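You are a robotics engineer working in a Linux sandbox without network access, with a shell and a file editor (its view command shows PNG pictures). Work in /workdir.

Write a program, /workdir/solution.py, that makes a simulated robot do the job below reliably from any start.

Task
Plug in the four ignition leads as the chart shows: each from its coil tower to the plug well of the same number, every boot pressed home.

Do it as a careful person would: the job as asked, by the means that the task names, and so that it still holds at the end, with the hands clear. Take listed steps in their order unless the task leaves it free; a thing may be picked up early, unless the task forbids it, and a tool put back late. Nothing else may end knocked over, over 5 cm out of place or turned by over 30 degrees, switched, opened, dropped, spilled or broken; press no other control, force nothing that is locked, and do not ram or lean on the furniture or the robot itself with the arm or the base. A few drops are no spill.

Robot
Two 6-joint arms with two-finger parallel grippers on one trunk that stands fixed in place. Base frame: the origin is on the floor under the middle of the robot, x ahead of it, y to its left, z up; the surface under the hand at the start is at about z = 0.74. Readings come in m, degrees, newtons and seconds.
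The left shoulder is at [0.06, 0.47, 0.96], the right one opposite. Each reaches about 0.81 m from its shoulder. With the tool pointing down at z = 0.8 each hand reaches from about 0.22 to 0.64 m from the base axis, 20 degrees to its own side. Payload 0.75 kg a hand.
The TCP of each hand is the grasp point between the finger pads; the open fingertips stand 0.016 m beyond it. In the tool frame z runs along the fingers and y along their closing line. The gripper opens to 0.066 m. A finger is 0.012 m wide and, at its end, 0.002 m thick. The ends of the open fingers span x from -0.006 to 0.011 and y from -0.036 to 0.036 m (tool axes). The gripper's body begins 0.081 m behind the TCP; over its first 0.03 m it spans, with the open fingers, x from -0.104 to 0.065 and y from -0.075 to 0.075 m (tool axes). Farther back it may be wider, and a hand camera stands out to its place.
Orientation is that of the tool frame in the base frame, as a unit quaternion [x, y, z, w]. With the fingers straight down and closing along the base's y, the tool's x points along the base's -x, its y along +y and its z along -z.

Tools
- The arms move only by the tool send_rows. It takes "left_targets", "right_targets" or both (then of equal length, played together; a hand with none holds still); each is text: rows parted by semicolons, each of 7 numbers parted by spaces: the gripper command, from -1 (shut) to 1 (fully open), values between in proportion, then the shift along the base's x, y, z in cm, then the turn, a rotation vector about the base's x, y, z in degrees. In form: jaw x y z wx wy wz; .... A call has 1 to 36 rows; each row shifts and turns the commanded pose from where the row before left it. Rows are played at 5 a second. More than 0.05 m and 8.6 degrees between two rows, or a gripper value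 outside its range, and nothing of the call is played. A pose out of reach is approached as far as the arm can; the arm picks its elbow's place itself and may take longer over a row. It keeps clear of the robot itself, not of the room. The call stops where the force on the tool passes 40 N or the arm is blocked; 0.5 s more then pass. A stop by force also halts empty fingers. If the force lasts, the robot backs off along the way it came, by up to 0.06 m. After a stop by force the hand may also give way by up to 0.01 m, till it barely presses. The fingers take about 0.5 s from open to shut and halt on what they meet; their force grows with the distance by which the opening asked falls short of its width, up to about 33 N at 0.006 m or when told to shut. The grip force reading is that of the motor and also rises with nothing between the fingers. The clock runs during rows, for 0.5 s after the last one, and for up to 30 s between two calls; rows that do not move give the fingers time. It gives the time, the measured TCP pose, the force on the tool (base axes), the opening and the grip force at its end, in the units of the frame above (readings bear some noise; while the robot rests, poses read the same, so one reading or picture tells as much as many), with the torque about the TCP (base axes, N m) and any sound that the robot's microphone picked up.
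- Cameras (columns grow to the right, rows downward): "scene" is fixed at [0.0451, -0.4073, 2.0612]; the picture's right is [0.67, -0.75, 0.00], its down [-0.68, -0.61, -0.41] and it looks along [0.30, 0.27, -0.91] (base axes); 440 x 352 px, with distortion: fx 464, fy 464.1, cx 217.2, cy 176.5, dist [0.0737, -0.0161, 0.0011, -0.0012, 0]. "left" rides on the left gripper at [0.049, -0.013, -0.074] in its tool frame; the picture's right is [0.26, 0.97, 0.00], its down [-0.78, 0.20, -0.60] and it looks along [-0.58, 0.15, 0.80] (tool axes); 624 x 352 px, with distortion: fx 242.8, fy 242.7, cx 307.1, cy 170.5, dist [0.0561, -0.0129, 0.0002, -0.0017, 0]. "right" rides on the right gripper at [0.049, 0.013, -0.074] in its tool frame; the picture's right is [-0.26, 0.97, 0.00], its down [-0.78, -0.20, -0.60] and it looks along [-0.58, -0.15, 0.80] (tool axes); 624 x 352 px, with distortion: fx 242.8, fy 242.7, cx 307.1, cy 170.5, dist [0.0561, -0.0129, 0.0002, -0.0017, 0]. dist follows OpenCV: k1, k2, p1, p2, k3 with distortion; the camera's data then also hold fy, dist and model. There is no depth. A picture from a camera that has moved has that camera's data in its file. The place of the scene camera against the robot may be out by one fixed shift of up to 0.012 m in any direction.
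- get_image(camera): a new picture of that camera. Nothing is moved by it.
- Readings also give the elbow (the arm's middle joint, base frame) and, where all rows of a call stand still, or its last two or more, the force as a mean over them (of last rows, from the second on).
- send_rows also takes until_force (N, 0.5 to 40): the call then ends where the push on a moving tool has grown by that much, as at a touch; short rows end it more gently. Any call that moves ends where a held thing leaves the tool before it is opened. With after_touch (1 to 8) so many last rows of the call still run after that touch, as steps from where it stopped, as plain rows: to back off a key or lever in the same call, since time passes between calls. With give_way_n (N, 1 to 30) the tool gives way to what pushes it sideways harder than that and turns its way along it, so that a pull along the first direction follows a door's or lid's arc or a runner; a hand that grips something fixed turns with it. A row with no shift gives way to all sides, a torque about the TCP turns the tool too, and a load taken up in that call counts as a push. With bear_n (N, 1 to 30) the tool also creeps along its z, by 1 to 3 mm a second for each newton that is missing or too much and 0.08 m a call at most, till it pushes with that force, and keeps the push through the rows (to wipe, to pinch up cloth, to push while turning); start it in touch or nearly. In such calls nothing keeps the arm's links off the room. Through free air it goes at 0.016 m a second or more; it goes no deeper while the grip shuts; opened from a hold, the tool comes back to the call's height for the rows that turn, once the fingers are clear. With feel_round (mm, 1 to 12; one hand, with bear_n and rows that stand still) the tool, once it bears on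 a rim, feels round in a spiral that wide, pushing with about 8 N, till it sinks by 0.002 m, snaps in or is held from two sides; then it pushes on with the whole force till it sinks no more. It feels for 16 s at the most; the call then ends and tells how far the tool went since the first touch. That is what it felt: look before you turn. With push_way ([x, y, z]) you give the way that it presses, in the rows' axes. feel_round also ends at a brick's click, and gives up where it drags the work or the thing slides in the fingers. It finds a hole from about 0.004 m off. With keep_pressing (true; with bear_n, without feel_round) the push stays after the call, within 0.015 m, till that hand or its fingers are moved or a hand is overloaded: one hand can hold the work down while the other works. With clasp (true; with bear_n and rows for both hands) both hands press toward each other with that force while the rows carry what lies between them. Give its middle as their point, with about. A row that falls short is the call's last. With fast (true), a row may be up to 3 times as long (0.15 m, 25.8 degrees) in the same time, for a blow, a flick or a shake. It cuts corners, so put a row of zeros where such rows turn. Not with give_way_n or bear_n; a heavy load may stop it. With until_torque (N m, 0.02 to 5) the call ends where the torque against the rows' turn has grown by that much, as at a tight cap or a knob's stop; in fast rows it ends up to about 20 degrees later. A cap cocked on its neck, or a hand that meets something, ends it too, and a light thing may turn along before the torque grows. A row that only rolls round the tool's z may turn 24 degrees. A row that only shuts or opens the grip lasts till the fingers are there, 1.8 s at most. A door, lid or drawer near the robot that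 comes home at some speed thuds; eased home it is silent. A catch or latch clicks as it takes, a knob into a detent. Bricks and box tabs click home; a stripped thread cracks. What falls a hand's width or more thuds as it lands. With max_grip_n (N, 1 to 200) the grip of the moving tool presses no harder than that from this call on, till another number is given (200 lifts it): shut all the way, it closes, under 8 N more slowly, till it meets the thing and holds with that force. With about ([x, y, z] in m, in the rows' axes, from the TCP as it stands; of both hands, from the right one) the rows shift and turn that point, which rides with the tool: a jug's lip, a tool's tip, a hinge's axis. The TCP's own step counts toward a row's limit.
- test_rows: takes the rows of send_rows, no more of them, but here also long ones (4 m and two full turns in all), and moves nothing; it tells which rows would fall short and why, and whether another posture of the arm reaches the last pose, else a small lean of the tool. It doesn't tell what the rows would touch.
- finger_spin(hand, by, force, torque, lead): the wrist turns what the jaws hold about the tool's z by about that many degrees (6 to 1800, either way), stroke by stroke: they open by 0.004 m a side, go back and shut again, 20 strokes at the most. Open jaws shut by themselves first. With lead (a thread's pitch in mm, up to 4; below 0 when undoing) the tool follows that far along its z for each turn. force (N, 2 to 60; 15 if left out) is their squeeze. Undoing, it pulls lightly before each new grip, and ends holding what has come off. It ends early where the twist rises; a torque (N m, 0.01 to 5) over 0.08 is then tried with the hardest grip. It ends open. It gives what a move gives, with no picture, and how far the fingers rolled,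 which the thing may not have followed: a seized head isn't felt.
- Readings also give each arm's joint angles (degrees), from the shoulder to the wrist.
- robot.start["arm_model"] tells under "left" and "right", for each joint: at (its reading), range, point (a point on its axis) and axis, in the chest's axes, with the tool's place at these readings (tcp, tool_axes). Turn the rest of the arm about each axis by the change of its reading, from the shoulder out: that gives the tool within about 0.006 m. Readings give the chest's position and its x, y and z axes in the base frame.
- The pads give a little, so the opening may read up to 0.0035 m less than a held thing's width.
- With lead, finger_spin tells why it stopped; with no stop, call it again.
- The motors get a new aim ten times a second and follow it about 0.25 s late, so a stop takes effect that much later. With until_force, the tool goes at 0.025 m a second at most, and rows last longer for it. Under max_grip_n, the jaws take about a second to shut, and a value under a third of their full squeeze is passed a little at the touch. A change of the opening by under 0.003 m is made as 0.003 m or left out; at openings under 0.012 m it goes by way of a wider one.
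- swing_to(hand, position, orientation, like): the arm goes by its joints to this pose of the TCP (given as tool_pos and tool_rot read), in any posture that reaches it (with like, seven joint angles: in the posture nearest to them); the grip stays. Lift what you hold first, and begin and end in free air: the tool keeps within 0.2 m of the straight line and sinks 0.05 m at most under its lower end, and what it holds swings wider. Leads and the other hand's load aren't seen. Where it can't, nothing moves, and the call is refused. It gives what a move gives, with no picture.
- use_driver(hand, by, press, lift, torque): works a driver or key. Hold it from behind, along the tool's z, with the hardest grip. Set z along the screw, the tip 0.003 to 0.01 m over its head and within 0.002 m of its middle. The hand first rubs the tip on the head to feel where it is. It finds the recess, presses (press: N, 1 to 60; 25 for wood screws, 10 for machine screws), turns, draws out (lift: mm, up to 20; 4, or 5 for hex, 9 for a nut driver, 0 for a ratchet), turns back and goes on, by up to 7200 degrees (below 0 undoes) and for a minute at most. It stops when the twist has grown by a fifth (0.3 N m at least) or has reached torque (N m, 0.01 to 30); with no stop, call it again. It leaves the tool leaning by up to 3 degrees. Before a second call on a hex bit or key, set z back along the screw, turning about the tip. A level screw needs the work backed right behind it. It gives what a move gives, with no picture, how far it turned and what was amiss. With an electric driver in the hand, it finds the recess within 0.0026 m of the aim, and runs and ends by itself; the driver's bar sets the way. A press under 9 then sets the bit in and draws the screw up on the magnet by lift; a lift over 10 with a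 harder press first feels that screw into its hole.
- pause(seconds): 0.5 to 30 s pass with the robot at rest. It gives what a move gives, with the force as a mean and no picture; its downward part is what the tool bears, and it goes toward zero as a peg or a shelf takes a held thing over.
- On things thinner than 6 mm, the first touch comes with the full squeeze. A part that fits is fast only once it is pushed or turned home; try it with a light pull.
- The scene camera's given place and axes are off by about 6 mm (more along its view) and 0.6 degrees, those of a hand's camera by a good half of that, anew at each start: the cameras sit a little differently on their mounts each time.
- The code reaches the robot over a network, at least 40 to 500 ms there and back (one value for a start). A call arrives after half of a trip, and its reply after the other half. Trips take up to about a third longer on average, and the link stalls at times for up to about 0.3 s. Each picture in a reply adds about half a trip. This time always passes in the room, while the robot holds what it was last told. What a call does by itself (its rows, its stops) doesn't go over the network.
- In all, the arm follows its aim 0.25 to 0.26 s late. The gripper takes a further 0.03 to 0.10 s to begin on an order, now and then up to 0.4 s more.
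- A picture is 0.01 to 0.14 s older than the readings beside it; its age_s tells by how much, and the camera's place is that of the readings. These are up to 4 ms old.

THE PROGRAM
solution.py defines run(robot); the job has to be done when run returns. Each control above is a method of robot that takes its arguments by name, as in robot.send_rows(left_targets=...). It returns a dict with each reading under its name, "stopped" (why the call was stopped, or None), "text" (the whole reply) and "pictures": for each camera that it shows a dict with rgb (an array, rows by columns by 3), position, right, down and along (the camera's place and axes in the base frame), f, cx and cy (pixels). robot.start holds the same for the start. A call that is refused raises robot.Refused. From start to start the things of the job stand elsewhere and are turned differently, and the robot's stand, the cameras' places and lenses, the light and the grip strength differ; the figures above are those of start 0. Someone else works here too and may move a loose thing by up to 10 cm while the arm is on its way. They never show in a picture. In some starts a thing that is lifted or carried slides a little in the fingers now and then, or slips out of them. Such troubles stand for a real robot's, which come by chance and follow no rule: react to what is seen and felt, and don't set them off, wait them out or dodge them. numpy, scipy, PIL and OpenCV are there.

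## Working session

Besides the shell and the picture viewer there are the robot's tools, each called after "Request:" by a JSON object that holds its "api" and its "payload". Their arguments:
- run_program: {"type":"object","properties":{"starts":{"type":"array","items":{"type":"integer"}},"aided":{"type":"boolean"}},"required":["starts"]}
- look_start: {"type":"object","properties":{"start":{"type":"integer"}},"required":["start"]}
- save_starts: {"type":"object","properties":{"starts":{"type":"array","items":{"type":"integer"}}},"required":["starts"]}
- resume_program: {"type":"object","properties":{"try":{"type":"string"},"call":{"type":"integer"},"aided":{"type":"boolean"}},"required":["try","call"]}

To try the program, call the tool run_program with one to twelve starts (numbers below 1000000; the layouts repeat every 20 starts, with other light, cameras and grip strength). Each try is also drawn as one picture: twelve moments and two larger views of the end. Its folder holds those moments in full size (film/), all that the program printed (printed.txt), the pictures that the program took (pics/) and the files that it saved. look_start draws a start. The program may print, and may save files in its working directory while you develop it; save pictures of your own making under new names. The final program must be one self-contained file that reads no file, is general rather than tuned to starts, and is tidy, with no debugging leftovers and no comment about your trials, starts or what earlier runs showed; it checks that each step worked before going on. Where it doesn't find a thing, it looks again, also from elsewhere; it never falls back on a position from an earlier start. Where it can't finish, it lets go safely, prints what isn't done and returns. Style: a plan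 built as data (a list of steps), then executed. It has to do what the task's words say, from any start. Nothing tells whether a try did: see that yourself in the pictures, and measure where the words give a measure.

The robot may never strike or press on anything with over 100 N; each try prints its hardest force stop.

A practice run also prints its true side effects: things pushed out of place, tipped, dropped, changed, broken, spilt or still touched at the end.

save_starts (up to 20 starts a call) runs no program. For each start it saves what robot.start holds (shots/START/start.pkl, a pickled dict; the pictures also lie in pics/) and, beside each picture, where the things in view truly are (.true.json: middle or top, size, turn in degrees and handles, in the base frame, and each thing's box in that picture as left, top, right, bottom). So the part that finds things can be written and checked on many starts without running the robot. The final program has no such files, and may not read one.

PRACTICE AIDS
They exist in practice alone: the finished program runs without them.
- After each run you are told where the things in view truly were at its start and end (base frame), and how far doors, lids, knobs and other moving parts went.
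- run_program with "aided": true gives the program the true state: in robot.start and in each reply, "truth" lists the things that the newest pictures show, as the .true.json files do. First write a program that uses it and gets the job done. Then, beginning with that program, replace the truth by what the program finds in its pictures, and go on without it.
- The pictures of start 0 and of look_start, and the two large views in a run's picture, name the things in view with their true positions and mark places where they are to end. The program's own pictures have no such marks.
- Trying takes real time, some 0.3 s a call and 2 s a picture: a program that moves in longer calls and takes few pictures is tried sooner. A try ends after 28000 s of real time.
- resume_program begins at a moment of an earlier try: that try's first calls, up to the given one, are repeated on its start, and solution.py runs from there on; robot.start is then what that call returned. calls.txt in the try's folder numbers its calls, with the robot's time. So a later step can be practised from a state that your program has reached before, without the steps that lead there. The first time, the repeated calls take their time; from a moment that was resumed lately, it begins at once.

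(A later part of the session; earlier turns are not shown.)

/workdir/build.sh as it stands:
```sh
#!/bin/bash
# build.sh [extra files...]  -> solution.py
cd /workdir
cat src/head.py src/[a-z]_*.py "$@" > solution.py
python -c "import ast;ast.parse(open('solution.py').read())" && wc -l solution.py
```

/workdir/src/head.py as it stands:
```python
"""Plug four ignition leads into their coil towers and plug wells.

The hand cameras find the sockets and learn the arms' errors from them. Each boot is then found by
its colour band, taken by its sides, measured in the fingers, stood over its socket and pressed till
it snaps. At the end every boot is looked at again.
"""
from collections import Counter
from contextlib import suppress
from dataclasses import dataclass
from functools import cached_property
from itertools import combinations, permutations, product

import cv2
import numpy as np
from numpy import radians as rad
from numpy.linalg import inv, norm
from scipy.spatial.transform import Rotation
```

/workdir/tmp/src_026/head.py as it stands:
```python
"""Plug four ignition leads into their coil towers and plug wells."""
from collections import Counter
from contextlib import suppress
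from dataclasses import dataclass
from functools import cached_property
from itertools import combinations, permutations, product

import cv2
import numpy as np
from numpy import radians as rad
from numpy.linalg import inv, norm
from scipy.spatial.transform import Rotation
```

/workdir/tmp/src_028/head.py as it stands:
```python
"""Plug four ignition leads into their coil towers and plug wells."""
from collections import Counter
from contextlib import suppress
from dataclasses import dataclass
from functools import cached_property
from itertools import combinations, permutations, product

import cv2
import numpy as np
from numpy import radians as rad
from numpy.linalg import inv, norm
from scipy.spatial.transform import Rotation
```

```bash
cd /workdir && cp -r src tmp/src_034 && ./build.sh dev/rec.py
```

```text
1436 solution.py
```

Request:
{"api": "run_program", "payload": {"starts": [310003,420023,530009,640013,750017,860011,970005,180010,290001,305007,415012,525019]}}

```text
start 310003: the program ran to its end; ended at 605 s after 423 calls; force stops 0; side effects: none; picture: runs/035_start310003/film.png
truly, at the start (base frame, m): red ignition lead middle [0.415, 0.048, 0.744]; red long boot middle [0.403, 0.389, 0.75], turned -89.0 degrees; red short boot middle [0.426, -0.281, 0.75], turned 93.0 degrees; yellow ignition lead middle [0.277, -0.088, 0.744]; yellow long boot middle [0.266, 0.233, 0.75], turned -87.0 degrees; yellow short boot middle [0.307, -0.396, 0.75], turned 126.0 degrees; green ignition lead middle [0.38, -0.041, 0.745]; green long boot middle [0.379, 0.2, 0.75], turned -91.0 degrees; green short boot middle [0.381, -0.27, 0.75], turned -100.0 degrees; blue ignition lead middle [0.31, -0.014, 0.745]; blue long boot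 middle [0.314, 0.212, 0.75], turned -93.0 degrees; blue short boot middle [0.301, -0.228, 0.75], turned 78.0 degrees
truly, at the end (base frame, m): red ignition lead middle [0.541, 0.027, 0.958]; red long boot middle [0.515, 0.235, 0.805], turned -6.0 degrees; red short boot middle [0.539, -0.174, 0.821], turned 144.0 degrees; yellow ignition lead middle [0.514, -0.049, 0.952]; yellow long boot middle [0.515, 0.147, 0.805], turned -11.0 degrees; yellow short boot middle [0.491, -0.232, 0.822], turned 135.0 degrees; green ignition lead middle [0.517, -0.063, 0.929]; green long boot middle [0.515, 0.059, 0.805], turned -10.0 degrees; green short boot middle [0.491, -0.175, 0.821], turned 99.0 degrees; blue ignition lead middle [0.526, -0.132, 0.926]; blue long boot middle [0.515, -0.029, 0.805], turned -15.0 degrees; blue short boot middle [0.539, -0.233, 0.821], turned 139.0 degrees
Trouble: the short boot 1 (red) is not held as it should be.

start 420023: the program ran to its end; ended at 702 s after 445 calls; force stops 1, the hardest at 53 N; side effects: none; picture: runs/035_start420023/film.png
truly, at the start (base frame, m): red ignition lead middle [0.415, 0.048, 0.744]; red long boot middle [0.403, 0.389, 0.75], turned -89.0 degrees; red short boot middle [0.425, -0.281, 0.75], turned 93.0 degrees; yellow ignition lead middle [0.277, -0.088, 0.744]; yellow long boot middle [0.266, 0.233, 0.75], turned -87.0 degrees; yellow short boot middle [0.306, -0.396, 0.75], turned 126.0 degrees; green ignition lead middle [0.38, -0.041, 0.745]; green long boot middle [0.379, 0.2, 0.75], turned -91.0 degrees; green short boot middle [0.381, -0.27, 0.75], turned -100.0 degrees; blue ignition lead middle [0.31, -0.014, 0.745]; blue long boot middle [0.314, 0.212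, 0.75], turned -93.0 degrees; blue short boot middle [0.301, -0.229, 0.75], turned 78.0 degrees
truly, at the end (base frame, m): red ignition lead middle [0.542, 0.027, 0.958]; red long boot middle [0.515, 0.235, 0.805], turned -1.0 degrees; red short boot middle [0.539, -0.174, 0.821], turned 144.0 degrees; yellow ignition lead middle [0.514, -0.05, 0.952]; yellow long boot middle [0.515, 0.147, 0.805], turned -11.0 degrees; yellow short boot middle [0.491, -0.233, 0.821], turned 140.0 degrees; green ignition lead middle [0.517, -0.066, 0.929]; green long boot middle [0.515, 0.059, 0.805], turned -11.0 degrees; green short boot middle [0.491, -0.175, 0.821], turned 99.0 degrees; blue ignition lead middle [0.527, -0.132, 0.927]; blue long boot middle [0.515, -0.029, 0.805], turned -15.0 degrees; blue short boot middle [0.539, -0.233, 0.821], turned 139.0 degrees
Trouble: the short boot 1 (red) is not held as it should be.

start 530009: the program ran to its end; ended at 884 s after 778 calls; force stops 2, the hardest at 50 N; side effects: none; picture: runs/035_start530009/film.png
truly, at the start (base frame, m): red ignition lead middle [0.413, -0.008, 0.744]; red long boot middle [0.412, 0.333, 0.75], turned -91.0 degrees; red short boot middle [0.415, -0.338, 0.75], turned 91.0 degrees; yellow ignition lead middle [0.273, -0.091, 0.744]; yellow long boot middle [0.269, 0.23, 0.75], turned -85.0 degrees; yellow short boot middle [0.277, -0.401, 0.75], turned -136.0 degrees; green ignition lead middle [0.377, 0.1, 0.745]; green long boot middle [0.372, 0.341, 0.75], turned -89.0 degrees; green short boot middle [0.383, -0.129, 0.75], turned -99.0 degrees; blue ignition lead middle [0.316, 0.032, 0.745]; blue long boot middle [0.309, 0.258, 0.75], turned -91.0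 degrees; blue short boot middle [0.322, -0.182, 0.75], turned 86.0 degrees
truly, at the end (base frame, m): red ignition lead middle [0.542, 0.024, 0.958]; red long boot middle [0.515, 0.235, 0.805], turned -9.0 degrees; red short boot middle [0.539, -0.175, 0.821], turned 147.0 degrees; yellow ignition lead middle [0.517, -0.05, 0.951]; yellow long boot middle [0.515, 0.147, 0.805], turned -9.0 degrees; yellow short boot middle [0.491, -0.233, 0.821], turned 141.0 degrees; green ignition lead middle [0.518, -0.057, 0.93]; green long boot middle [0.515, 0.059, 0.805], turned -10.0 degrees; green short boot middle [0.491, -0.175, 0.821], turned -125.0 degrees; blue ignition lead middle [0.528, -0.13, 0.927]; blue long boot middle [0.515, -0.029, 0.805], turned -19.0 degrees; blue short boot middle [0.539, -0.233, 0.821], turned 140.0 degrees
Trouble: the short boot 1 (red) did not find its socket.

start 640013: the program ran to its end; ended at 582 s after 500 calls; force stops 1, the hardest at 40 N; side effects: none; picture: runs/035_start640013/film.png
truly, at the start (base frame, m): red ignition lead middle [0.39, -0.026, 0.744]; red long boot middle [0.419, 0.314, 0.75], turned -96.0 degrees; red short boot middle [0.361, -0.354, 0.75], turned -4.0 degrees; yellow ignition lead middle [0.309, 0.013, 0.744]; yellow long boot middle [0.321, 0.334, 0.75], turned -88.0 degrees; yellow short boot middle [0.298, -0.296, 0.75], turned -139.0 degrees; green ignition lead middle [0.437, -0.095, 0.745]; green long boot middle [0.425, 0.146, 0.75], turned -88.0 degrees; green short boot middle [0.448, -0.324, 0.75], turned -97.0 degrees; blue ignition lead middle [0.361, -0.027, 0.745]; blue long boot middle [0.365, 0.199, 0.75], turned -94.0 degrees; blue short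 boot middle [0.356, -0.241, 0.75], turned 153.0 degrees
truly, at the end (base frame, m): red ignition lead middle [0.59, -0.029, 0.957]; red long boot middle [0.565, 0.185, 0.806], turned -5.0 degrees; red short boot middle [0.589, -0.225, 0.821], turned 134.0 degrees; yellow ignition lead middle [0.573, -0.101, 0.95]; yellow long boot middle [0.565, 0.097, 0.806], turned -9.0 degrees; yellow short boot middle [0.541, -0.283, 0.821], turned 135.0 degrees; green ignition lead middle [0.567, -0.109, 0.931]; green long boot middle [0.565, 0.009, 0.805], turned -20.0 degrees; green short boot middle [0.541, -0.225, 0.821], turned -130.0 degrees; blue ignition lead middle [0.576, -0.18, 0.928]; blue long boot middle [0.565, -0.079, 0.806], turned -35.0 degrees; blue short boot middle [0.589, -0.283, 0.821], turned -134.0 degrees

start 750017: the program ran to its end; ended at 606 s after 470 calls; force stops 1, the hardest at 40 N; side effects: none; picture: runs/035_start750017/film.png
truly, at the start (base frame, m): red ignition lead middle [0.333, 0.012, 0.744]; red long boot middle [0.318, 0.35, 0.75], turned -84.0 degrees; red short boot middle [0.325, -0.317, 0.75], turned -99.0 degrees; yellow ignition lead middle [0.268, -0.008, 0.744]; yellow long boot middle [0.258, 0.313, 0.75], turned -83.0 degrees; yellow short boot middle [0.278, -0.318, 0.75], turned -112.0 degrees; green ignition lead middle [0.405, -0.028, 0.745]; green long boot middle [0.403, 0.213, 0.75], turned -90.0 degrees; green short boot middle [0.407, -0.257, 0.75], turned -99.0 degrees; blue ignition lead middle [0.265, -0.003, 0.751]; blue long boot middle [0.284, 0.221, 0.753], turned -15.0 degrees; blue short boot middle [0.292, -0.214, 0.754], turned -164.0 degrees
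truly, at the end (base frame, m): red ignition lead middle [0.541, 0.022, 0.957]; red long boot middle [0.515, 0.235, 0.805], turned -5.0 degrees; red short boot middle [0.539, -0.175, 0.821], turned 145.0 degrees; yellow ignition lead middle [0.521, -0.051, 0.951]; yellow long boot middle [0.515, 0.147, 0.805], turned -10.0 degrees; yellow short boot middle [0.491, -0.233, 0.821], turned 140.0 degrees; green ignition lead middle [0.513, -0.063, 0.93]; green long boot middle [0.515, 0.059, 0.805], turned -9.0 degrees; green short boot middle [0.491, -0.175, 0.821], turned 148.0 degrees; blue ignition lead middle [0.521, -0.129, 0.926]; blue long boot middle [0.515, -0.029, 0.805], turned 74.0 degrees; blue short boot middle [0.539, -0.232, 0.822], turned 49.0 degrees
Trouble: the short boot 1 (red) is not held as it should be.

start 860011: the program ran to its end; ended at 535 s after 416 calls; force stops 0; side effects: none; picture: runs/035_start860011/film.png
truly, at the start (base frame, m): red ignition lead middle [0.417, -0.078, 0.745]; red long boot middle [0.384, 0.258, 0.75], turned -82.0 degrees; red short boot middle [0.424, -0.406, 0.75], turned -78.0 degrees; yellow ignition lead middle [0.263, -0.158, 0.744]; yellow long boot middle [0.263, 0.163, 0.75], turned -86.0 degrees; yellow short boot middle [0.264, -0.468, 0.75], turned -137.0 degrees; green ignition lead middle [0.417, -0.141, 0.747]; green long boot middle [0.427, 0.098, 0.757], turned 4.0 degrees; green short boot middle [0.37, -0.363, 0.751], turned -118.0 degrees; blue ignition lead middle [0.312, -0.111, 0.745]; blue long boot middle [0.303, 0.115, 0.75], turned -91.0 degrees; blue short boot middle [0.32, -0.325, 0.75], turned 86.0 degrees
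truly, at the end (base frame, m): red ignition lead middle [0.547, -0.06, 0.959]; red long boot middle [0.515, 0.135, 0.805], turned -10.0 degrees; red short boot middle [0.539, -0.275, 0.821], turned -85.0 degrees; yellow ignition lead middle [0.513, -0.151, 0.952]; yellow long boot middle [0.515, 0.047, 0.805], turned -9.0 degrees; yellow short boot middle [0.491, -0.333, 0.821], turned 135.0 degrees; green ignition lead middle [0.525, -0.157, 0.928]; green long boot middle [0.515, -0.041, 0.805], turned -95.0 degrees; green short boot middle [0.491, -0.275, 0.821], turned -135.0 degrees; blue ignition lead middle [0.534, -0.233, 0.926]; blue long boot middle [0.515, -0.129, 0.805], turned -11.0 degrees; blue short boot middle [0.539, -0.333, 0.821], turned 136.0 degrees

start 970005: the program ran to its end; ended at 625 s after 434 calls; force stops 0; side effects: none; picture: runs/035_start970005/film.png
truly, at the start (base frame, m): red ignition lead middle [0.327, 0.076, 0.744]; red long boot middle [0.319, 0.417, 0.75], turned -90.0 degrees; red short boot middle [0.334, -0.253, 0.75], turned 88.0 degrees; yellow ignition lead middle [0.268, 0.08, 0.744]; yellow long boot middle [0.278, 0.401, 0.75], turned -88.0 degrees; yellow short boot middle [0.259, -0.229, 0.75], turned -138.0 degrees; green ignition lead middle [0.394, -0.028, 0.745]; green long boot middle [0.395, 0.212, 0.751], turned -86.0 degrees; green short boot middle [0.396, -0.257, 0.75], turned -69.0 degrees; blue ignition lead middle [0.396, 0.103, 0.745]; blue long boot middle [0.372, 0.327, 0.75], turned -175.0 degrees; blue short boot middle [0.415, -0.11, 0.75], turned 88.0 degrees
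truly, at the end (base frame, m): red ignition lead middle [0.541, 0.073, 0.958]; red long boot middle [0.515, 0.285, 0.805], turned 0.0 degrees; red short boot middle [0.539, -0.124, 0.821], turned 150.0 degrees; yellow ignition lead middle [0.515, 0.002, 0.952]; yellow long boot middle [0.515, 0.197, 0.805], turned -11.0 degrees; yellow short boot middle [0.491, -0.183, 0.821], turned 145.0 degrees; green ignition lead middle [0.519, -0.012, 0.93]; green long boot middle [0.515, 0.109, 0.805], turned -10.0 degrees; green short boot middle [0.491, -0.125, 0.821], turned 151.0 degrees; blue ignition lead middle [0.527, -0.078, 0.928]; blue long boot middle [0.515, 0.021, 0.805], turned -10.0 degrees; blue short boot middle [0.539, -0.182, 0.821], turned -126.0 degrees

start 180010: the program ran to its end; ended at 597 s after 425 calls; force stops 1, the hardest at 42 N; side effects: none; picture: runs/035_start180010/film.png
truly, at the start (base frame, m): red ignition lead middle [0.429, -0.057, 0.744]; red long boot middle [0.381, 0.279, 0.75], turned -85.0 degrees; red short boot middle [0.481, -0.38, 0.75], turned -81.0 degrees; yellow ignition lead middle [0.3, -0.047, 0.744]; yellow long boot middle [0.295, 0.274, 0.75], turned -85.0 degrees; yellow short boot middle [0.306, -0.357, 0.75], turned -136.0 degrees; green ignition lead middle [0.451, -0.03, 0.747]; green long boot middle [0.455, 0.211, 0.75], turned -100.0 degrees; green short boot middle [0.436, -0.259, 0.751], turned -97.0 degrees; blue ignition lead middle [0.351, -0.099, 0.745]; blue long boot middle [0.353, 0.127, 0.75], turned -94.0 degrees; blue short boot middle [0.347, -0.313, 0.75], turned 83.0 degrees
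truly, at the end (base frame, m): red ignition lead middle [0.598, -0.072, 0.958]; red long boot middle [0.565, 0.135, 0.805], turned -10.0 degrees; red short boot middle [0.589, -0.275, 0.822], turned -179.0 degrees; yellow ignition lead middle [0.57, -0.15, 0.95]; yellow long boot middle [0.565, 0.047, 0.805], turned -10.0 degrees; yellow short boot middle [0.541, -0.333, 0.821], turned 135.0 degrees; green ignition lead middle [0.567, -0.159, 0.931]; green long boot middle [0.565, -0.041, 0.805], turned -30.0 degrees; green short boot middle [0.541, -0.275, 0.821], turned -136.0 degrees; blue ignition lead middle [0.577, -0.233, 0.927]; blue long boot middle [0.565, -0.129, 0.806], turned -11.0 degrees; blue short boot middle [0.589, -0.333, 0.821], turned 135.0 degrees

start 290001: the program ran to its end; ended at 618 s after 419 calls; force stops 0; side effects: none; picture: runs/035_start290001/film.png
truly, at the start (base frame, m): red ignition lead middle [0.406, 0.016, 0.744]; red long boot middle [0.413, 0.357, 0.75], turned -93.0 degrees; red short boot middle [0.398, -0.313, 0.75], turned 94.0 degrees; yellow ignition lead middle [0.342, -0.159, 0.744]; yellow long boot middle [0.303, 0.159, 0.75], turned -81.0 degrees; yellow short boot middle [0.384, -0.465, 0.75], turned -94.0 degrees; green ignition lead middle [0.45, -0.108, 0.745]; green long boot middle [0.431, 0.132, 0.75], turned -86.0 degrees; green short boot middle [0.468, -0.337, 0.75], turned -95.0 degrees; blue ignition lead middle [0.34, -0.102, 0.747]; blue long boot middle [0.349, 0.123, 0.75], turned -82.0 degrees; blue short boot middle [0.336, -0.317, 0.75], turned -88.0 degrees
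truly, at the end (base frame, m): red ignition lead middle [0.59, -0.07, 0.959]; red long boot middle [0.565, 0.135, 0.805], turned -10.0 degrees; red short boot middle [0.589, -0.275, 0.821], turned -135.0 degrees; yellow ignition lead middle [0.574, -0.152, 0.95]; yellow long boot middle [0.565, 0.047, 0.805], turned -10.0 degrees; yellow short boot middle [0.541, -0.332, 0.821], turned 136.0 degrees; green ignition lead middle [0.566, -0.158, 0.931]; green long boot middle [0.565, -0.041, 0.805], turned -30.0 degrees; green short boot middle [0.541, -0.275, 0.821], turned -130.0 degrees; blue ignition lead middle [0.577, -0.233, 0.926]; blue long boot middle [0.565, -0.129, 0.805], turned -11.0 degrees; blue short boot middle [0.589, -0.333, 0.821], turned 135.0 degrees

start 305007: the program ran to its end; ended at 586 s after 438 calls; force stops 0; side effects: none; picture: runs/035_start305007/film.png
truly, at the start (base frame, m): red ignition lead middle [0.416, 0.013, 0.744]; red long boot middle [0.447, 0.353, 0.75], turned -92.0 degrees; red short boot middle [0.39, -0.315, 0.75], turned 83.0 degrees; yellow ignition lead middle [0.309, 0.045, 0.744]; yellow long boot middle [0.306, 0.366, 0.75], turned -85.0 degrees; yellow short boot middle [0.313, -0.264, 0.75], turned -136.0 degrees; green ignition lead middle [0.441, -0.035, 0.745]; green long boot middle [0.451, 0.206, 0.75], turned -90.0 degrees; green short boot middle [0.432, -0.264, 0.75], turned 90.0 degrees; blue ignition lead middle [0.358, 0.035, 0.745]; blue long boot middle [0.349, 0.261, 0.75], turned -91.0 degrees; blue short boot middle [0.366, -0.18, 0.75], turned 86.0 degrees
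truly, at the end (base frame, m): red ignition lead middle [0.59, 0.022, 0.957]; red long boot middle [0.565, 0.235, 0.805], turned -4.0 degrees; red short boot middle [0.589, -0.175, 0.821], turned 141.0 degrees; yellow ignition lead middle [0.567, -0.05, 0.951]; yellow long boot middle [0.565, 0.147, 0.805], turned -10.0 degrees; yellow short boot middle [0.541, -0.233, 0.821], turned 141.0 degrees; green ignition lead middle [0.568, -0.061, 0.929]; green long boot middle [0.565, 0.059, 0.805], turned -9.0 degrees; green short boot middle [0.541, -0.175, 0.821], turned 146.0 degrees; blue ignition lead middle [0.576, -0.13, 0.928]; blue long boot middle [0.565, -0.029, 0.806], turned -29.0 degrees; blue short boot middle [0.589, -0.233, 0.821], turned -134.0 degrees

start 415012: the program ran to its end; ended at 631 s after 418 calls; force stops 0; side effects: none; picture: runs/035_start415012/film.png
truly, at the start (base frame, m): red ignition lead middle [0.382, 0.035, 0.744]; red long boot middle [0.384, 0.376, 0.75], turned -92.0 degrees; red short boot middle [0.379, -0.294, 0.75], turned 87.0 degrees; yellow ignition lead middle [0.31, -0.019, 0.744]; yellow long boot middle [0.319, 0.302, 0.75], turned -87.0 degrees; yellow short boot middle [0.302, -0.328, 0.75], turned -138.0 degrees; green ignition lead middle [0.432, -0.061, 0.745]; green long boot middle [0.436, 0.18, 0.75], turned -92.0 degrees; green short boot middle [0.428, -0.29, 0.75], turned -101.0 degrees; blue ignition lead middle [0.357, 0.02, 0.745]; blue long boot middle [0.357, 0.246, 0.75], turned -93.0 degrees; blue short boot middle [0.357, -0.195, 0.75], turned 83.0 degrees
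truly, at the end (base frame, m): red ignition lead middle [0.59, 0.022, 0.957]; red long boot middle [0.565, 0.235, 0.805], turned -5.0 degrees; red short boot middle [0.589, -0.175, 0.821], turned 140.0 degrees; yellow ignition lead middle [0.562, -0.051, 0.952]; yellow long boot middle [0.565, 0.147, 0.805], turned -10.0 degrees; yellow short boot middle [0.541, -0.233, 0.821], turned 140.0 degrees; green ignition lead middle [0.567, -0.069, 0.927]; green long boot middle [0.565, 0.059, 0.805], turned -10.0 degrees; green short boot middle [0.541, -0.176, 0.821], turned 101.0 degrees; blue ignition lead middle [0.577, -0.131, 0.927]; blue long boot middle [0.565, -0.029, 0.805], turned -29.0 degrees; blue short boot middle [0.589, -0.233, 0.821], turned 140.0 degrees

start 525019: the program ran to its end; ended at 580 s after 479 calls; force stops 0; side effects: none; picture: runs/035_start525019/film.png
truly, at the start (base frame, m): red ignition lead middle [0.373, -0.151, 0.744]; red long boot middle [0.385, 0.188, 0.75], turned -102.0 degrees; red short boot middle [0.375, -0.48, 0.75], turned 89.0 degrees; yellow ignition lead middle [0.274, -0.103, 0.744]; yellow long boot middle [0.283, 0.218, 0.75], turned -88.0 degrees; yellow short boot middle [0.265, -0.412, 0.75], turned -138.0 degrees; green ignition lead middle [0.402, -0.156, 0.745]; green long boot middle [0.407, 0.084, 0.75], turned -90.0 degrees; green short boot middle [0.412, -0.386, 0.75], turned 85.0 degrees; blue ignition lead middle [0.322, -0.064, 0.745]; blue long boot middle [0.321, 0.162, 0.75], turned -93.0 degrees; blue short boot middle [0.323, -0.279, 0.75], turned 84.0 degrees
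truly, at the end (base frame, m): red ignition lead middle [0.545, -0.127, 0.957]; red long boot middle [0.515, 0.085, 0.805], turned -9.0 degrees; red short boot middle [0.539, -0.325, 0.821], turned 135.0 degrees; yellow ignition lead middle [0.522, -0.2, 0.951]; yellow long boot middle [0.515, -0.003, 0.806], turned -9.0 degrees; yellow short boot middle [0.491, -0.383, 0.821], turned 134.0 degrees; green ignition lead middle [0.517, -0.209, 0.931]; green long boot middle [0.515, -0.091, 0.805], turned -40.0 degrees; green short boot middle [0.491, -0.325, 0.821], turned -126.0 degrees; blue ignition lead middle [0.527, -0.278, 0.928]; blue long boot middle [0.515, -0.179, 0.805], turned -10.0 degrees; blue short boot middle [0.539, -0.383, 0.821], turned -135.0 degrees
Trouble: the right arm fell short: out of reach.
```

```bash
cd /workdir && python dev/brief.py 35 | grep -E "==|\*\*|NOT|SHOVE|P.*P.*P.*P|f0\.[01]|NOGAP" | cut -c1-260
```

```text
== 035_start180010 checks {(3,1):5} 1L:-0.1 2L:-0.4 3L:0.3 4L:0.8 1S:1.2 2S:-0.8(q0.52 s0.77) 3S:0.3(q0.58 s0.84) 4S:-0.2
270 4S f0.7 q0.93/dip31 R52 q0.92/dip31 q0.92/dip31 w14 hd45 P17(15mm 37N) SHOVE! g-1.6
== 035_start290001 checks {(4,2):4} 1L:-0.1 2L:-0.7 3L:0.2 4L:0.3 1S:-1.3 2S:-1.0(q0.46 s0.75) 3S:-0.5(q0.49 s0.85) 4S:-0.7
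== 035_start305007 checks {} 1L:-0.6 2L:-0.1 3L:0.4 4L:1.0 1S:-0.9 2S:-1.2(q0.59 s1.00) 3S:-0.8(q0.57 s1.00) 4S:-0.4
== 035_start310003 checks {} 1L:0.5 2L:0.1 3L:-0.0 4L:-0.3 1S:-0.2 2S:0.3(q0.57 s0.79) 3S:-1.0(q0.63 s1.00) 4S:-1.9(q0.61 s1.00)
 86 1S f0.8 q0.83 R76 q0.77 q0.77 w13 miss[ -1   1 -13] H[ 0  0 21] **@100 the short boot 1 (red) is not held as it should be** PUTDOWN NOT
== 035_start415012 checks {} 1L:-0.3 2L:-0.3 3L:0.0 4L:-0.5 1S:-1.0 2S:-0.4(q0.62 s1.00) 3S:-1.7(q0.64 s1.00) 4S:-0.3
== 035_start420023 checks {} 1L:0.3 2L:-0.3 3L:-0.0 4L:0.3 1S:-0.2 2S:-0.8(q0.60 s0.83) 3S:-1.0(q0.64 s0.84) 4S:-0.3(q0.53 s1.00)
 89 1S f0.5 q0.85 R76 q0.76 q0.79 w13 miss[  0  -1 -13] H[ 1  0 21] **@103 the short boot 1 (red) is not held as it should be** PUTDOWN NOT
109 1S f0.4 q0.87 R68r15(m-0.0) q0.85 q0.90 w13 hd55 P11(13mm 35N) SHOVE P11(18mm 31N!) g-0.9
== 035_start525019 checks {} 1L:-1.1 2L:-0.5 3L:-0.6 4L:-0.4 1S:0.2 2S:0.2(q0.49 s0.99) 3S:0.5(q0.50 s0.82) 4S:-0.2
 94 1S f0.1 f0.2 q0.88 R52 q0.92 q0.93 w13 hd45 P9(17mm 15N!) g-1.0
135 3L f0.8 q0.87 R68(m0.5) **@139 the right arm fell short: out of reach** NOT
144 3L f0.8 q0.89 L76(m0.3) q0.86 q0.85/rest-2.0 w13 hd-40(m0.6) P6(0mm 17N) P5(3mm 16N) P6(-0mm 16N) P5(-0mm 16N) P17(40mm 34N!) g-1.4
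== 035_start530009 checks {} 1S:6.8 1L:-0.2 2L:-0.6 3L:-1.2 4L:0.4 1S:0.4 2S:1.3(q0.58 s1.00) 3S:0.7(q0.56 s0.87) 4S:0.6(q0.60 s0.68)
 87 1S f0.6 q0.91 R76 q0.92 q0.93/rest-2.5 w14 hd60 P1(-3mm 23N) P1(-2mm 15N) P1(-3mm 21N) P1(-5mm 34N) P3(-1mm 19N) P5(-0mm 17N) P4(0mm 16N) P5(-1mm 16N) P6(-1mm 16N) P4(1mm 16N) P6(2mm 16N) P6(-0mm 16N) P5(-1mm 15N) P4(-1mm 16N) P6(-1mm 17N) **@355 the short
361 1S f0.6 q0.92 R76(m0.5) q0.91 q0.92/rest-3.3 w14 hd60 P6(3mm 20N) P6(4mm 19N) P6(0mm 20N) P5(3mm 19N) P14(11mm 40N) SHOVE P7(11mm 37N) SHOVE g6.4 NOT
== 035_start640013 checks {(4,1):1} 1L:0.1 2L:0.2 3L:-0.9 4L:0.2 1S:-0.6 2S:-0.8(q0.69 s0.70) 3S:-1.0(q0.60 s0.84) 4S:0.2
178 3S f1.0 q0.93/dip36 R52r30 q0.89/dip36 q0.89/dip35 w13 hd50 P5(3mm 17N) P8(2mm 15N) P6(1mm 16N) P5(1mm 15N) P17(15mm 36N) SHOVE! g-0.4
318 4S f0.9 q0.94/dip36 R52r30 q0.93/dip36 q0.95/dip36 w13 hd45 P5(1mm 17N) P4(3mm 16N) P6(1mm 17N) P12(18mm 27N!) g-1.2
== 035_start750017 checks {(4,2):5} 1L:-0.0 2L:0.1 3L:0.1 4L:-1.6 1S:-1.1 2S:-0.1(q0.61 s0.68) 3S:-0.5(q0.58 s0.70) 4S:1.0(q0.62 s0.69)
 87 1S f0.6 q0.85 R52 q0.85 q0.83 w13 miss[ 1  0 -5] H[ 0  0 12] hd55 H[-1  0 12] H[-1  0 12] P5(3mm 19N) H[-3  0 15] **@118 the short boot 1 (red) is not held as it should be** PUTDOWN NOT
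311 4S f0.9 q0.85/dip35/rest2.6 R52 q0.86/dip36/rest2.8 q0.86/dip36/rest3.4 w13 hd50 P17(15mm 39N) SHOVE P7(17mm 26N!) g0.4
== 035_start860011 checks {(3,1):6,(1,3):2} 1L:-0.2 2L:-0.3 3L:-0.5 4L:0.1 1S:-1.3(q0.69 s1.00) 2S:-2.0(q0.58 s0.74) 3S:-0.8(q0.58 s0.84) 4S:-0.1
== 035_start970005 checks {(3,4):9} 1L:0.8 2L:0.6 3L:-0.0 4L:0.7 1S:0.1 2S:-0.6(q0.58 s1.00) 3S:-0.4(q0.61 s1.00) 4S:-0.0
```

```bash
cd /workdir && ls && wc -l src/* && cat final.sh build.sh && python dev/brief.py 35:530009 | head -120
```

```text
build.sh
dev
final.sh
pics
runs
shots
solution.py
src
start0
tmp
  118 src/a_geometry.py
  120 src/b_pictures.py
  222 src/c_survey.py
  216 src/d_boots.py
  154 src/e_motion.py
  549 src/f_job.py
   18 src/head.py
 1397 total
#!/bin/bash
cd /workdir
cat src/head.py src/[a-z]_*.py | grep -v '^ *dev(' > solution.py
python -c "import ast;ast.parse(open('solution.py').read())" && wc -l solution.py
#!/bin/bash
# build.sh [extra files...]  -> solution.py
cd /workdir
cat src/head.py src/[a-z]_*.py "$@" > solution.py
python -c "import ast;ast.parse(open('solution.py').read())" && wc -l solution.py
== 035_start530009 checks {} 1S:6.8 1L:-0.2 2L:-0.6 3L:-1.2 4L:0.4 1S:0.4 2S:1.3(q0.58 s1.00) 3S:0.7(q0.56 s0.87) 4S:0.6(q0.60 s0.68)
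 41 1L f0.8 q0.89 L52r-15(m-0.2) q0.85 q0.87 w14 miss[ 1  1 -3] hd-10 P15(39mm 25N!) g-1.3
 87 1S f0.6 q0.91 R76 q0.92 q0.93/rest-2.5 w14 hd60 P1(-3mm 23N) P1(-2mm 15N) P1(-3mm 21N) P1(-5mm 34N) P3(-1mm 19N) P5(-0mm 17N) P4(0mm 16N) P5(-1mm 16N) P6(-1mm 16N) P4(1mm 16N) P6(2mm 16N) P6(-0mm 16N) P5(-1mm 15N) P4(-1mm 16N) P6(-1mm 17N) **@355 the short boot 1 (red) did not find its socket** PUTDOWN NOT
361 1S f0.6 q0.92 R76(m0.5) q0.91 q0.92/rest-3.3 w14 hd60 P6(3mm 20N) P6(4mm 19N) P6(0mm 20N) P5(3mm 19N) P14(11mm 40N) SHOVE P7(11mm 37N) SHOVE g6.4 NOT
472 1S P13(19mm 35N!) g-1.1
```

```bash
cd /workdir && cat src/head.py src/a_geometry.py src/e_motion.py
```

```text
"""Plug four ignition leads into their coil towers and plug wells.

The hand cameras find the sockets and learn the arms' errors from them. Each boot is then found by
its colour band, taken by its sides, measured in the fingers, stood over its socket and pressed till
it snaps. At the end every boot is looked at again.
"""
from collections import Counter
from contextlib import suppress
from dataclasses import dataclass
from functools import cached_property
from itertools import combinations, permutations, product

import cv2
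import numpy as np
from numpy import radians as rad
from numpy.linalg import inv, norm
from scipy.spatial.transform import Rotation


# ---------------------------------------------------------------- geometry

UP = np.array([0.0, 0.0, 1.0])
TOOL_DOWN = np.diag([-1.0, 1.0, -1.0])


def unit(v):
    return v / np.maximum(norm(v, axis=-1, keepdims=True), 1e-12)


def turn(rotvec):
    return cv2.Rodrigues(np.asarray(rotvec, float))[0]


def rotvec(matrix):
    return Rotation.from_matrix(matrix).as_rotvec()


def level(heading):
    return np.array([np.cos(heading), np.sin(heading), 0.0])


def pose(position=(0, 0, 0), axes=np.eye(3)):
    result = np.eye(4)
    result[:3, :3], result[:3, 3] = axes, position
    return result


def nudge(six):
    """The pose of a shift and a rotation vector."""
    return pose(six[:3], turn(six[3:]))


def place(frame, points):
    return np.asarray(points) @ frame[:3, :3].T + frame[:3, 3]


def shifted(frame, by):
    return pose(frame[:3, 3] + by, frame[:3, :3])


def rolled(frame, angle):
    return frame @ pose(axes=turn(UP * angle))


def tool_pose(where, heading, lean, point=(0, 0, 0)):
    """The pose that brings a point of the tool to a place, the fingers leaning from straight down towards a heading."""
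    axes = turn(UP * heading) @ turn([0, -lean, 0]) @ TOOL_DOWN
    return pose(np.asarray(where) - axes @ point, axes)


def slopes(function, at, step=1e-5):
    """The value of a function and its Jacobian."""
    value = function(at)
    return value, np.stack([(function(at + step * e) - value) / step for e in np.eye(len(at))], -1)


class Arm:
    """Kinematics of one arm: waist, shoulder, elbow and a three-joint wrist."""

    JOINTS = [0, 1, 3, 4, 5, 6]

    def __init__(self, model, chest):
        self.low, self.high = rad(model["range"])[self.JOINTS].T
        self.low[[2, 4]] = rad(12), rad(6)  # elbow and wrist stay bent
        self.points = place(chest, model["point"])[self.JOINTS]
        self.axes = unit(np.array(model["axis"])[self.JOINTS] @ chest[:3, :3].T)
        axes = Rotation.from_matrix(np.transpose(model["tool_axes"])).as_matrix()
        self.tool = self.first_pose = chest @ pose(model["tcp"], axes)
        self.tool, self.points, self.axes = self.chain(-rad(model["at"])[self.JOINTS])
        self.shoulder, elbow, wrist = self.points[[1, 2, 4]]
        self.upper, self.fore = norm([elbow - self.shoulder, wrist - elbow], axis=1)
        self.wrist_in_tool = place(inv(self.tool), wrist)
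        self.zero = self.arm_angles(elbow - self.shoulder, wrist - elbow)

    @staticmethod
    def arm_angles(upper, fore):
        rise = np.arctan2(upper[2], upper[0])
        return np.array([0.0, -rise, rise - np.arctan2(fore[2], fore[0])])

    def chain(self, joints):
        """The tool pose, and a point on and the direction of each joint's axis."""
        moved, points, axes = np.eye(4), [], []
        for point, axis, angle in zip(self.points, self.axes, joints):
            points.append(place(moved, point))
            axes.append(moved[:3, :3] @ axis)
            rotation = turn(axis * angle)
            moved = moved @ pose(point - rotation @ point, rotation)
        return moved @ self.tool, np.array(points), np.array(axes)

    def forward(self, joints):
        return self.chain(joints)[0]

    def jacobian(self, joints):
        tool, points, axes = self.chain(joints)
        return np.hstack([np.cross(axes, tool[:3, 3] - points), axes]).T

    def bearing(self, position):
        return np.arctan2(*(position - self.shoulder)[1::-1])

    def reaches(self, tool):
        return norm(place(tool, self.wrist_in_tool) - self.shoulder) < self.upper + self.fore

    def inverse(self, tool):
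        """Joint angles with the elbow up and the wrist bent forwards; straight if out of reach."""
        wrist = place(tool, self.wrist_in_tool)
        span = wrist - self.shoulder
        length = norm(span)
        a, b = self.upper, self.fore
        bend = np.arccos(np.clip((length**2 - a * a - b * b) / (2 * a * b), -1, 1))
        rise = np.arcsin(span[2] / length) + np.arctan2(b * np.sin(bend), a + b * np.cos(bend))
        first = np.array([self.bearing(wrist) * self.axes[0, 2], -rise, bend]) - self.zero
        straight, _, axes = self.chain(np.r_[first, 0, 0, 0])
        basis = np.column_stack([axes[3], axes[4], np.cross(axes[3], axes[4])])
        rest = basis.T @ tool[:3, :3] @ straight[:3, :3].T @ basis
        last = Rotation.from_matrix(rest).as_euler("XYX")
        return np.r_[first, last * [1, 1, np.sign(axes[3] @ axes[5])]]


# ---------------------------------------------------------------- motion

SLACK = rad([0.16, 0.55, 0.38, 0.25, 0.25, 0.25])  # how far an aim may lead a joint that friction holds
MARGIN = rad([2, 2, 10, 2, 2, 2])  # how far long moves keep the joints from their limits
STIFFNESS = np.array([90.0, 245.0, 290.0, 55.0, 85.0, 15.0])  # of the joints, N m a radian


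class Trouble(Exception):
    """A step did not work."""


class DeadEnd(Trouble):
    """A step did not work, and trying it again at once will not help."""


class Hand:
    """One arm with its gripper and camera. The poses it takes and gives are true ones."""

    def __init__(self, robot, name, survey):
        self.robot, self.name, self.survey, self.arm = robot, name, survey, survey.arms[name]
        self.reply, self.opening = robot.start, 0.066
        self.aim, self.lead = self.arm.inverse(self.arm.first_pose), np.zeros(6)
        self.parked, self.snapped = False, False
        self.taken_at = None  # the pose at which the held boot was picked up

    def reading(self, what):
        return np.array(self.reply[f"{self.name}_{what}"])

    @property
    def joints(self):
        return self.arm.inverse(pose(self.reading("tool_pos"), Rotation.from_quat(self.reading("tool_rot")).as_matrix()))

    @property
    def pose(self):
        return self.survey.tool(self.name, self.joints)

    @property
    def force(self):
        return self.reading("contact_force")

    @property
    def holding(self):
        return self.opening == 0 and 0.008 < self.reading("gripper_width") < 0.031

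    @property
    def sag(self):
        """How far the aim has to lie beyond the joints in free air, friction aside."""
        return self.aim - self.lead - self.joints

    def joints_for(self, tool):
        return self.arm.inverse(tool) - self.survey.joint_errors(self.name)

    def ease(self, tool):
        """How far (radians) a pose is from the limits of the joints."""
        if not self.arm.reaches(tool):
            return -np.pi
        joints = self.joints_for(tool)
        return min((joints - self.arm.low).min(), (self.arm.high - joints).min())

    def jacobian(self, point):
        """How a point of the tool moves with the joints."""
        shift, spin = np.split(self.arm.jacobian(self.joints), 2)
        return shift + np.cross(spin.T, self.pose[:3, :3] @ point).T

    def play(self, aims, rest=0):
        """Send the joints through these aims, one a row, and rest for some rows."""
        aims = list(aims)
        aims += [aims[-1] if aims else self.aim] * rest
        jaw, self.parked = np.clip(self.opening / 0.033 - 1, -1, 1), False
        for first in range(0, len(aims), 36):
            path = [self.aim] + aims[first:first + 36]
            poses = [self.arm.forward(aim) for aim in path]
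            rows = [np.r_[jaw, 100 * (b - a)[:3, 3], np.degrees(rotvec(b[:3, :3] @ a[:3, :3].T))]
                    for a, b in zip(poses, poses[1:])]
            text = ";".join(" ".join(f"{value:.4f}" for value in row) for row in rows)
            try:
                self.reply = self.robot.send_rows(**{f"{self.name}_targets": text})
            except self.robot.Refused as refusal:
                raise Trouble(f"a move was refused: {refusal}") from refusal
            self.aim = path[-1]
            self.snapped |= "snap" in self.reply["text"]
            for change in np.diff(path, axis=0):
                self.lead = np.clip(self.lead + change, -SLACK, SLACK)
            if self.reply["stopped"] or "out of reach" in self.reply["text"]:
                self.aim, self.lead = self.joints, np.zeros(6)
                raise Trouble(f"the {self.name} arm fell short: {self.reply['stopped'] or 'out of reach'}")

    def line(self, start, end, stride=0.03):
        """Evenly spaced aims from one to another, close enough for rows."""
        poses = [self.arm.forward(aim) for aim in np.linspace(start, end, 9)]
        count = max(max(norm((b - a)[:3, 3]) / stride, norm(rotvec(b[:3, :3] @ a[:3, :3].T)) / rad(7))
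                    for a, b in zip(poses, poses[1:]))
        return list(np.linspace(start, end, int(8 * count) + 2)[1:])

    def move(self, *tools, stride=0.03, rest=1):
        """Go through these poses, or as near to them as the joints allow."""
        aims = [self.aim]
        for tool in tools:
            aim = np.clip(self.joints_for(tool), self.arm.low + MARGIN, self.arm.high - MARGIN)
            aims += self.line(aims[-1], aim, stride)
        self.play(aims[1:], rest)

    def halfway(self, start, end):
        """The pose midway between two, turned as the joints pass there. It keeps a move from swinging wide."""
        passed = self.survey.tool(self.name, (self.joints_for(start) + self.joints_for(end)) / 2)
        return pose((start + end)[:3, 3] / 2, passed[:3, :3])

    def correct(self, tool):
        """Make a short move that allows for the joints' sag and friction."""
        change = self.joints_for(tool) - self.joints
        self.play(self.line(self.aim, self.aim + change + np.sign(change) * SLACK - self.lead, 0.008))

    def rise(self, height):
        """The change of the joints that lifts the tool straight up."""
        return self.joints_for(shifted(self.pose, UP * height)) - self.joints_for(self.pose)

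    def step(self, point, shift):
        """Shift a point of the tool finely. The wrist only follows the change of height."""
        jacobian, wrist = self.jacobian(point), self.rise(shift[2])[3:]
        change = np.linalg.solve(jacobian[:, :3], shift - jacobian[:, 3:] @ wrist)
        change += (np.sign(change) * SLACK[:3] - self.lead[:3]) * (abs(change) > rad(0.04))
        self.play(self.line(self.aim, self.aim + np.r_[change, wrist], 0.008))

    def glide(self, point, goal, within):
        """Lower a point of the tool to a place, the more slowly the farther it is off sideways."""
        for _ in range(14):
            miss = goal - place(self.pose, point)
            off = norm(miss[:2])
            if miss[2] > -0.0015 and off < within:
                return
            down = 0.003 if off > within else 0.006
            self.step(point, np.r_[0.8 * miss[:2], np.clip(miss[2], -down, max(miss[2] - 0.002, 0))])

    def push(self, point, force, sunk):
        """Follow a point of the tool that has sunk, and add a force there by aiming beyond the soft joints."""
        self.play(self.line(self.aim, self.aim + self.rise(-sunk) + force @ self.jacobian(point) / STIFFNESS))

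    def grip(self, opening):
        self.opening = opening
        self.play([], rest=2)

    def look(self):
        view = View(self.robot.get_image(camera=self.name)["pictures"][self.name], self.reading("gripper_width"))
        self.survey.register(self.name, view)
        return view

    def viewpoints(self, target, distance, heading, lean):
        """Poses in reach, nearest first to the one asked, whose camera sees the target clear of the fingers."""
        sight = self.survey.mount(self.name)[:3, 3] + distance * np.array([-np.sin(rad(13)), 0, np.cos(rad(13))])
        changes = sorted(product(range(-60, 61, 10), range(-30, 41, 10)), key=norm)
        tools = (tool_pose(target, rad(heading + veer), rad(lean + tilt), sight) for veer, tilt in changes)
        return (tool for tool in tools if self.ease(tool) > rad(8))
```

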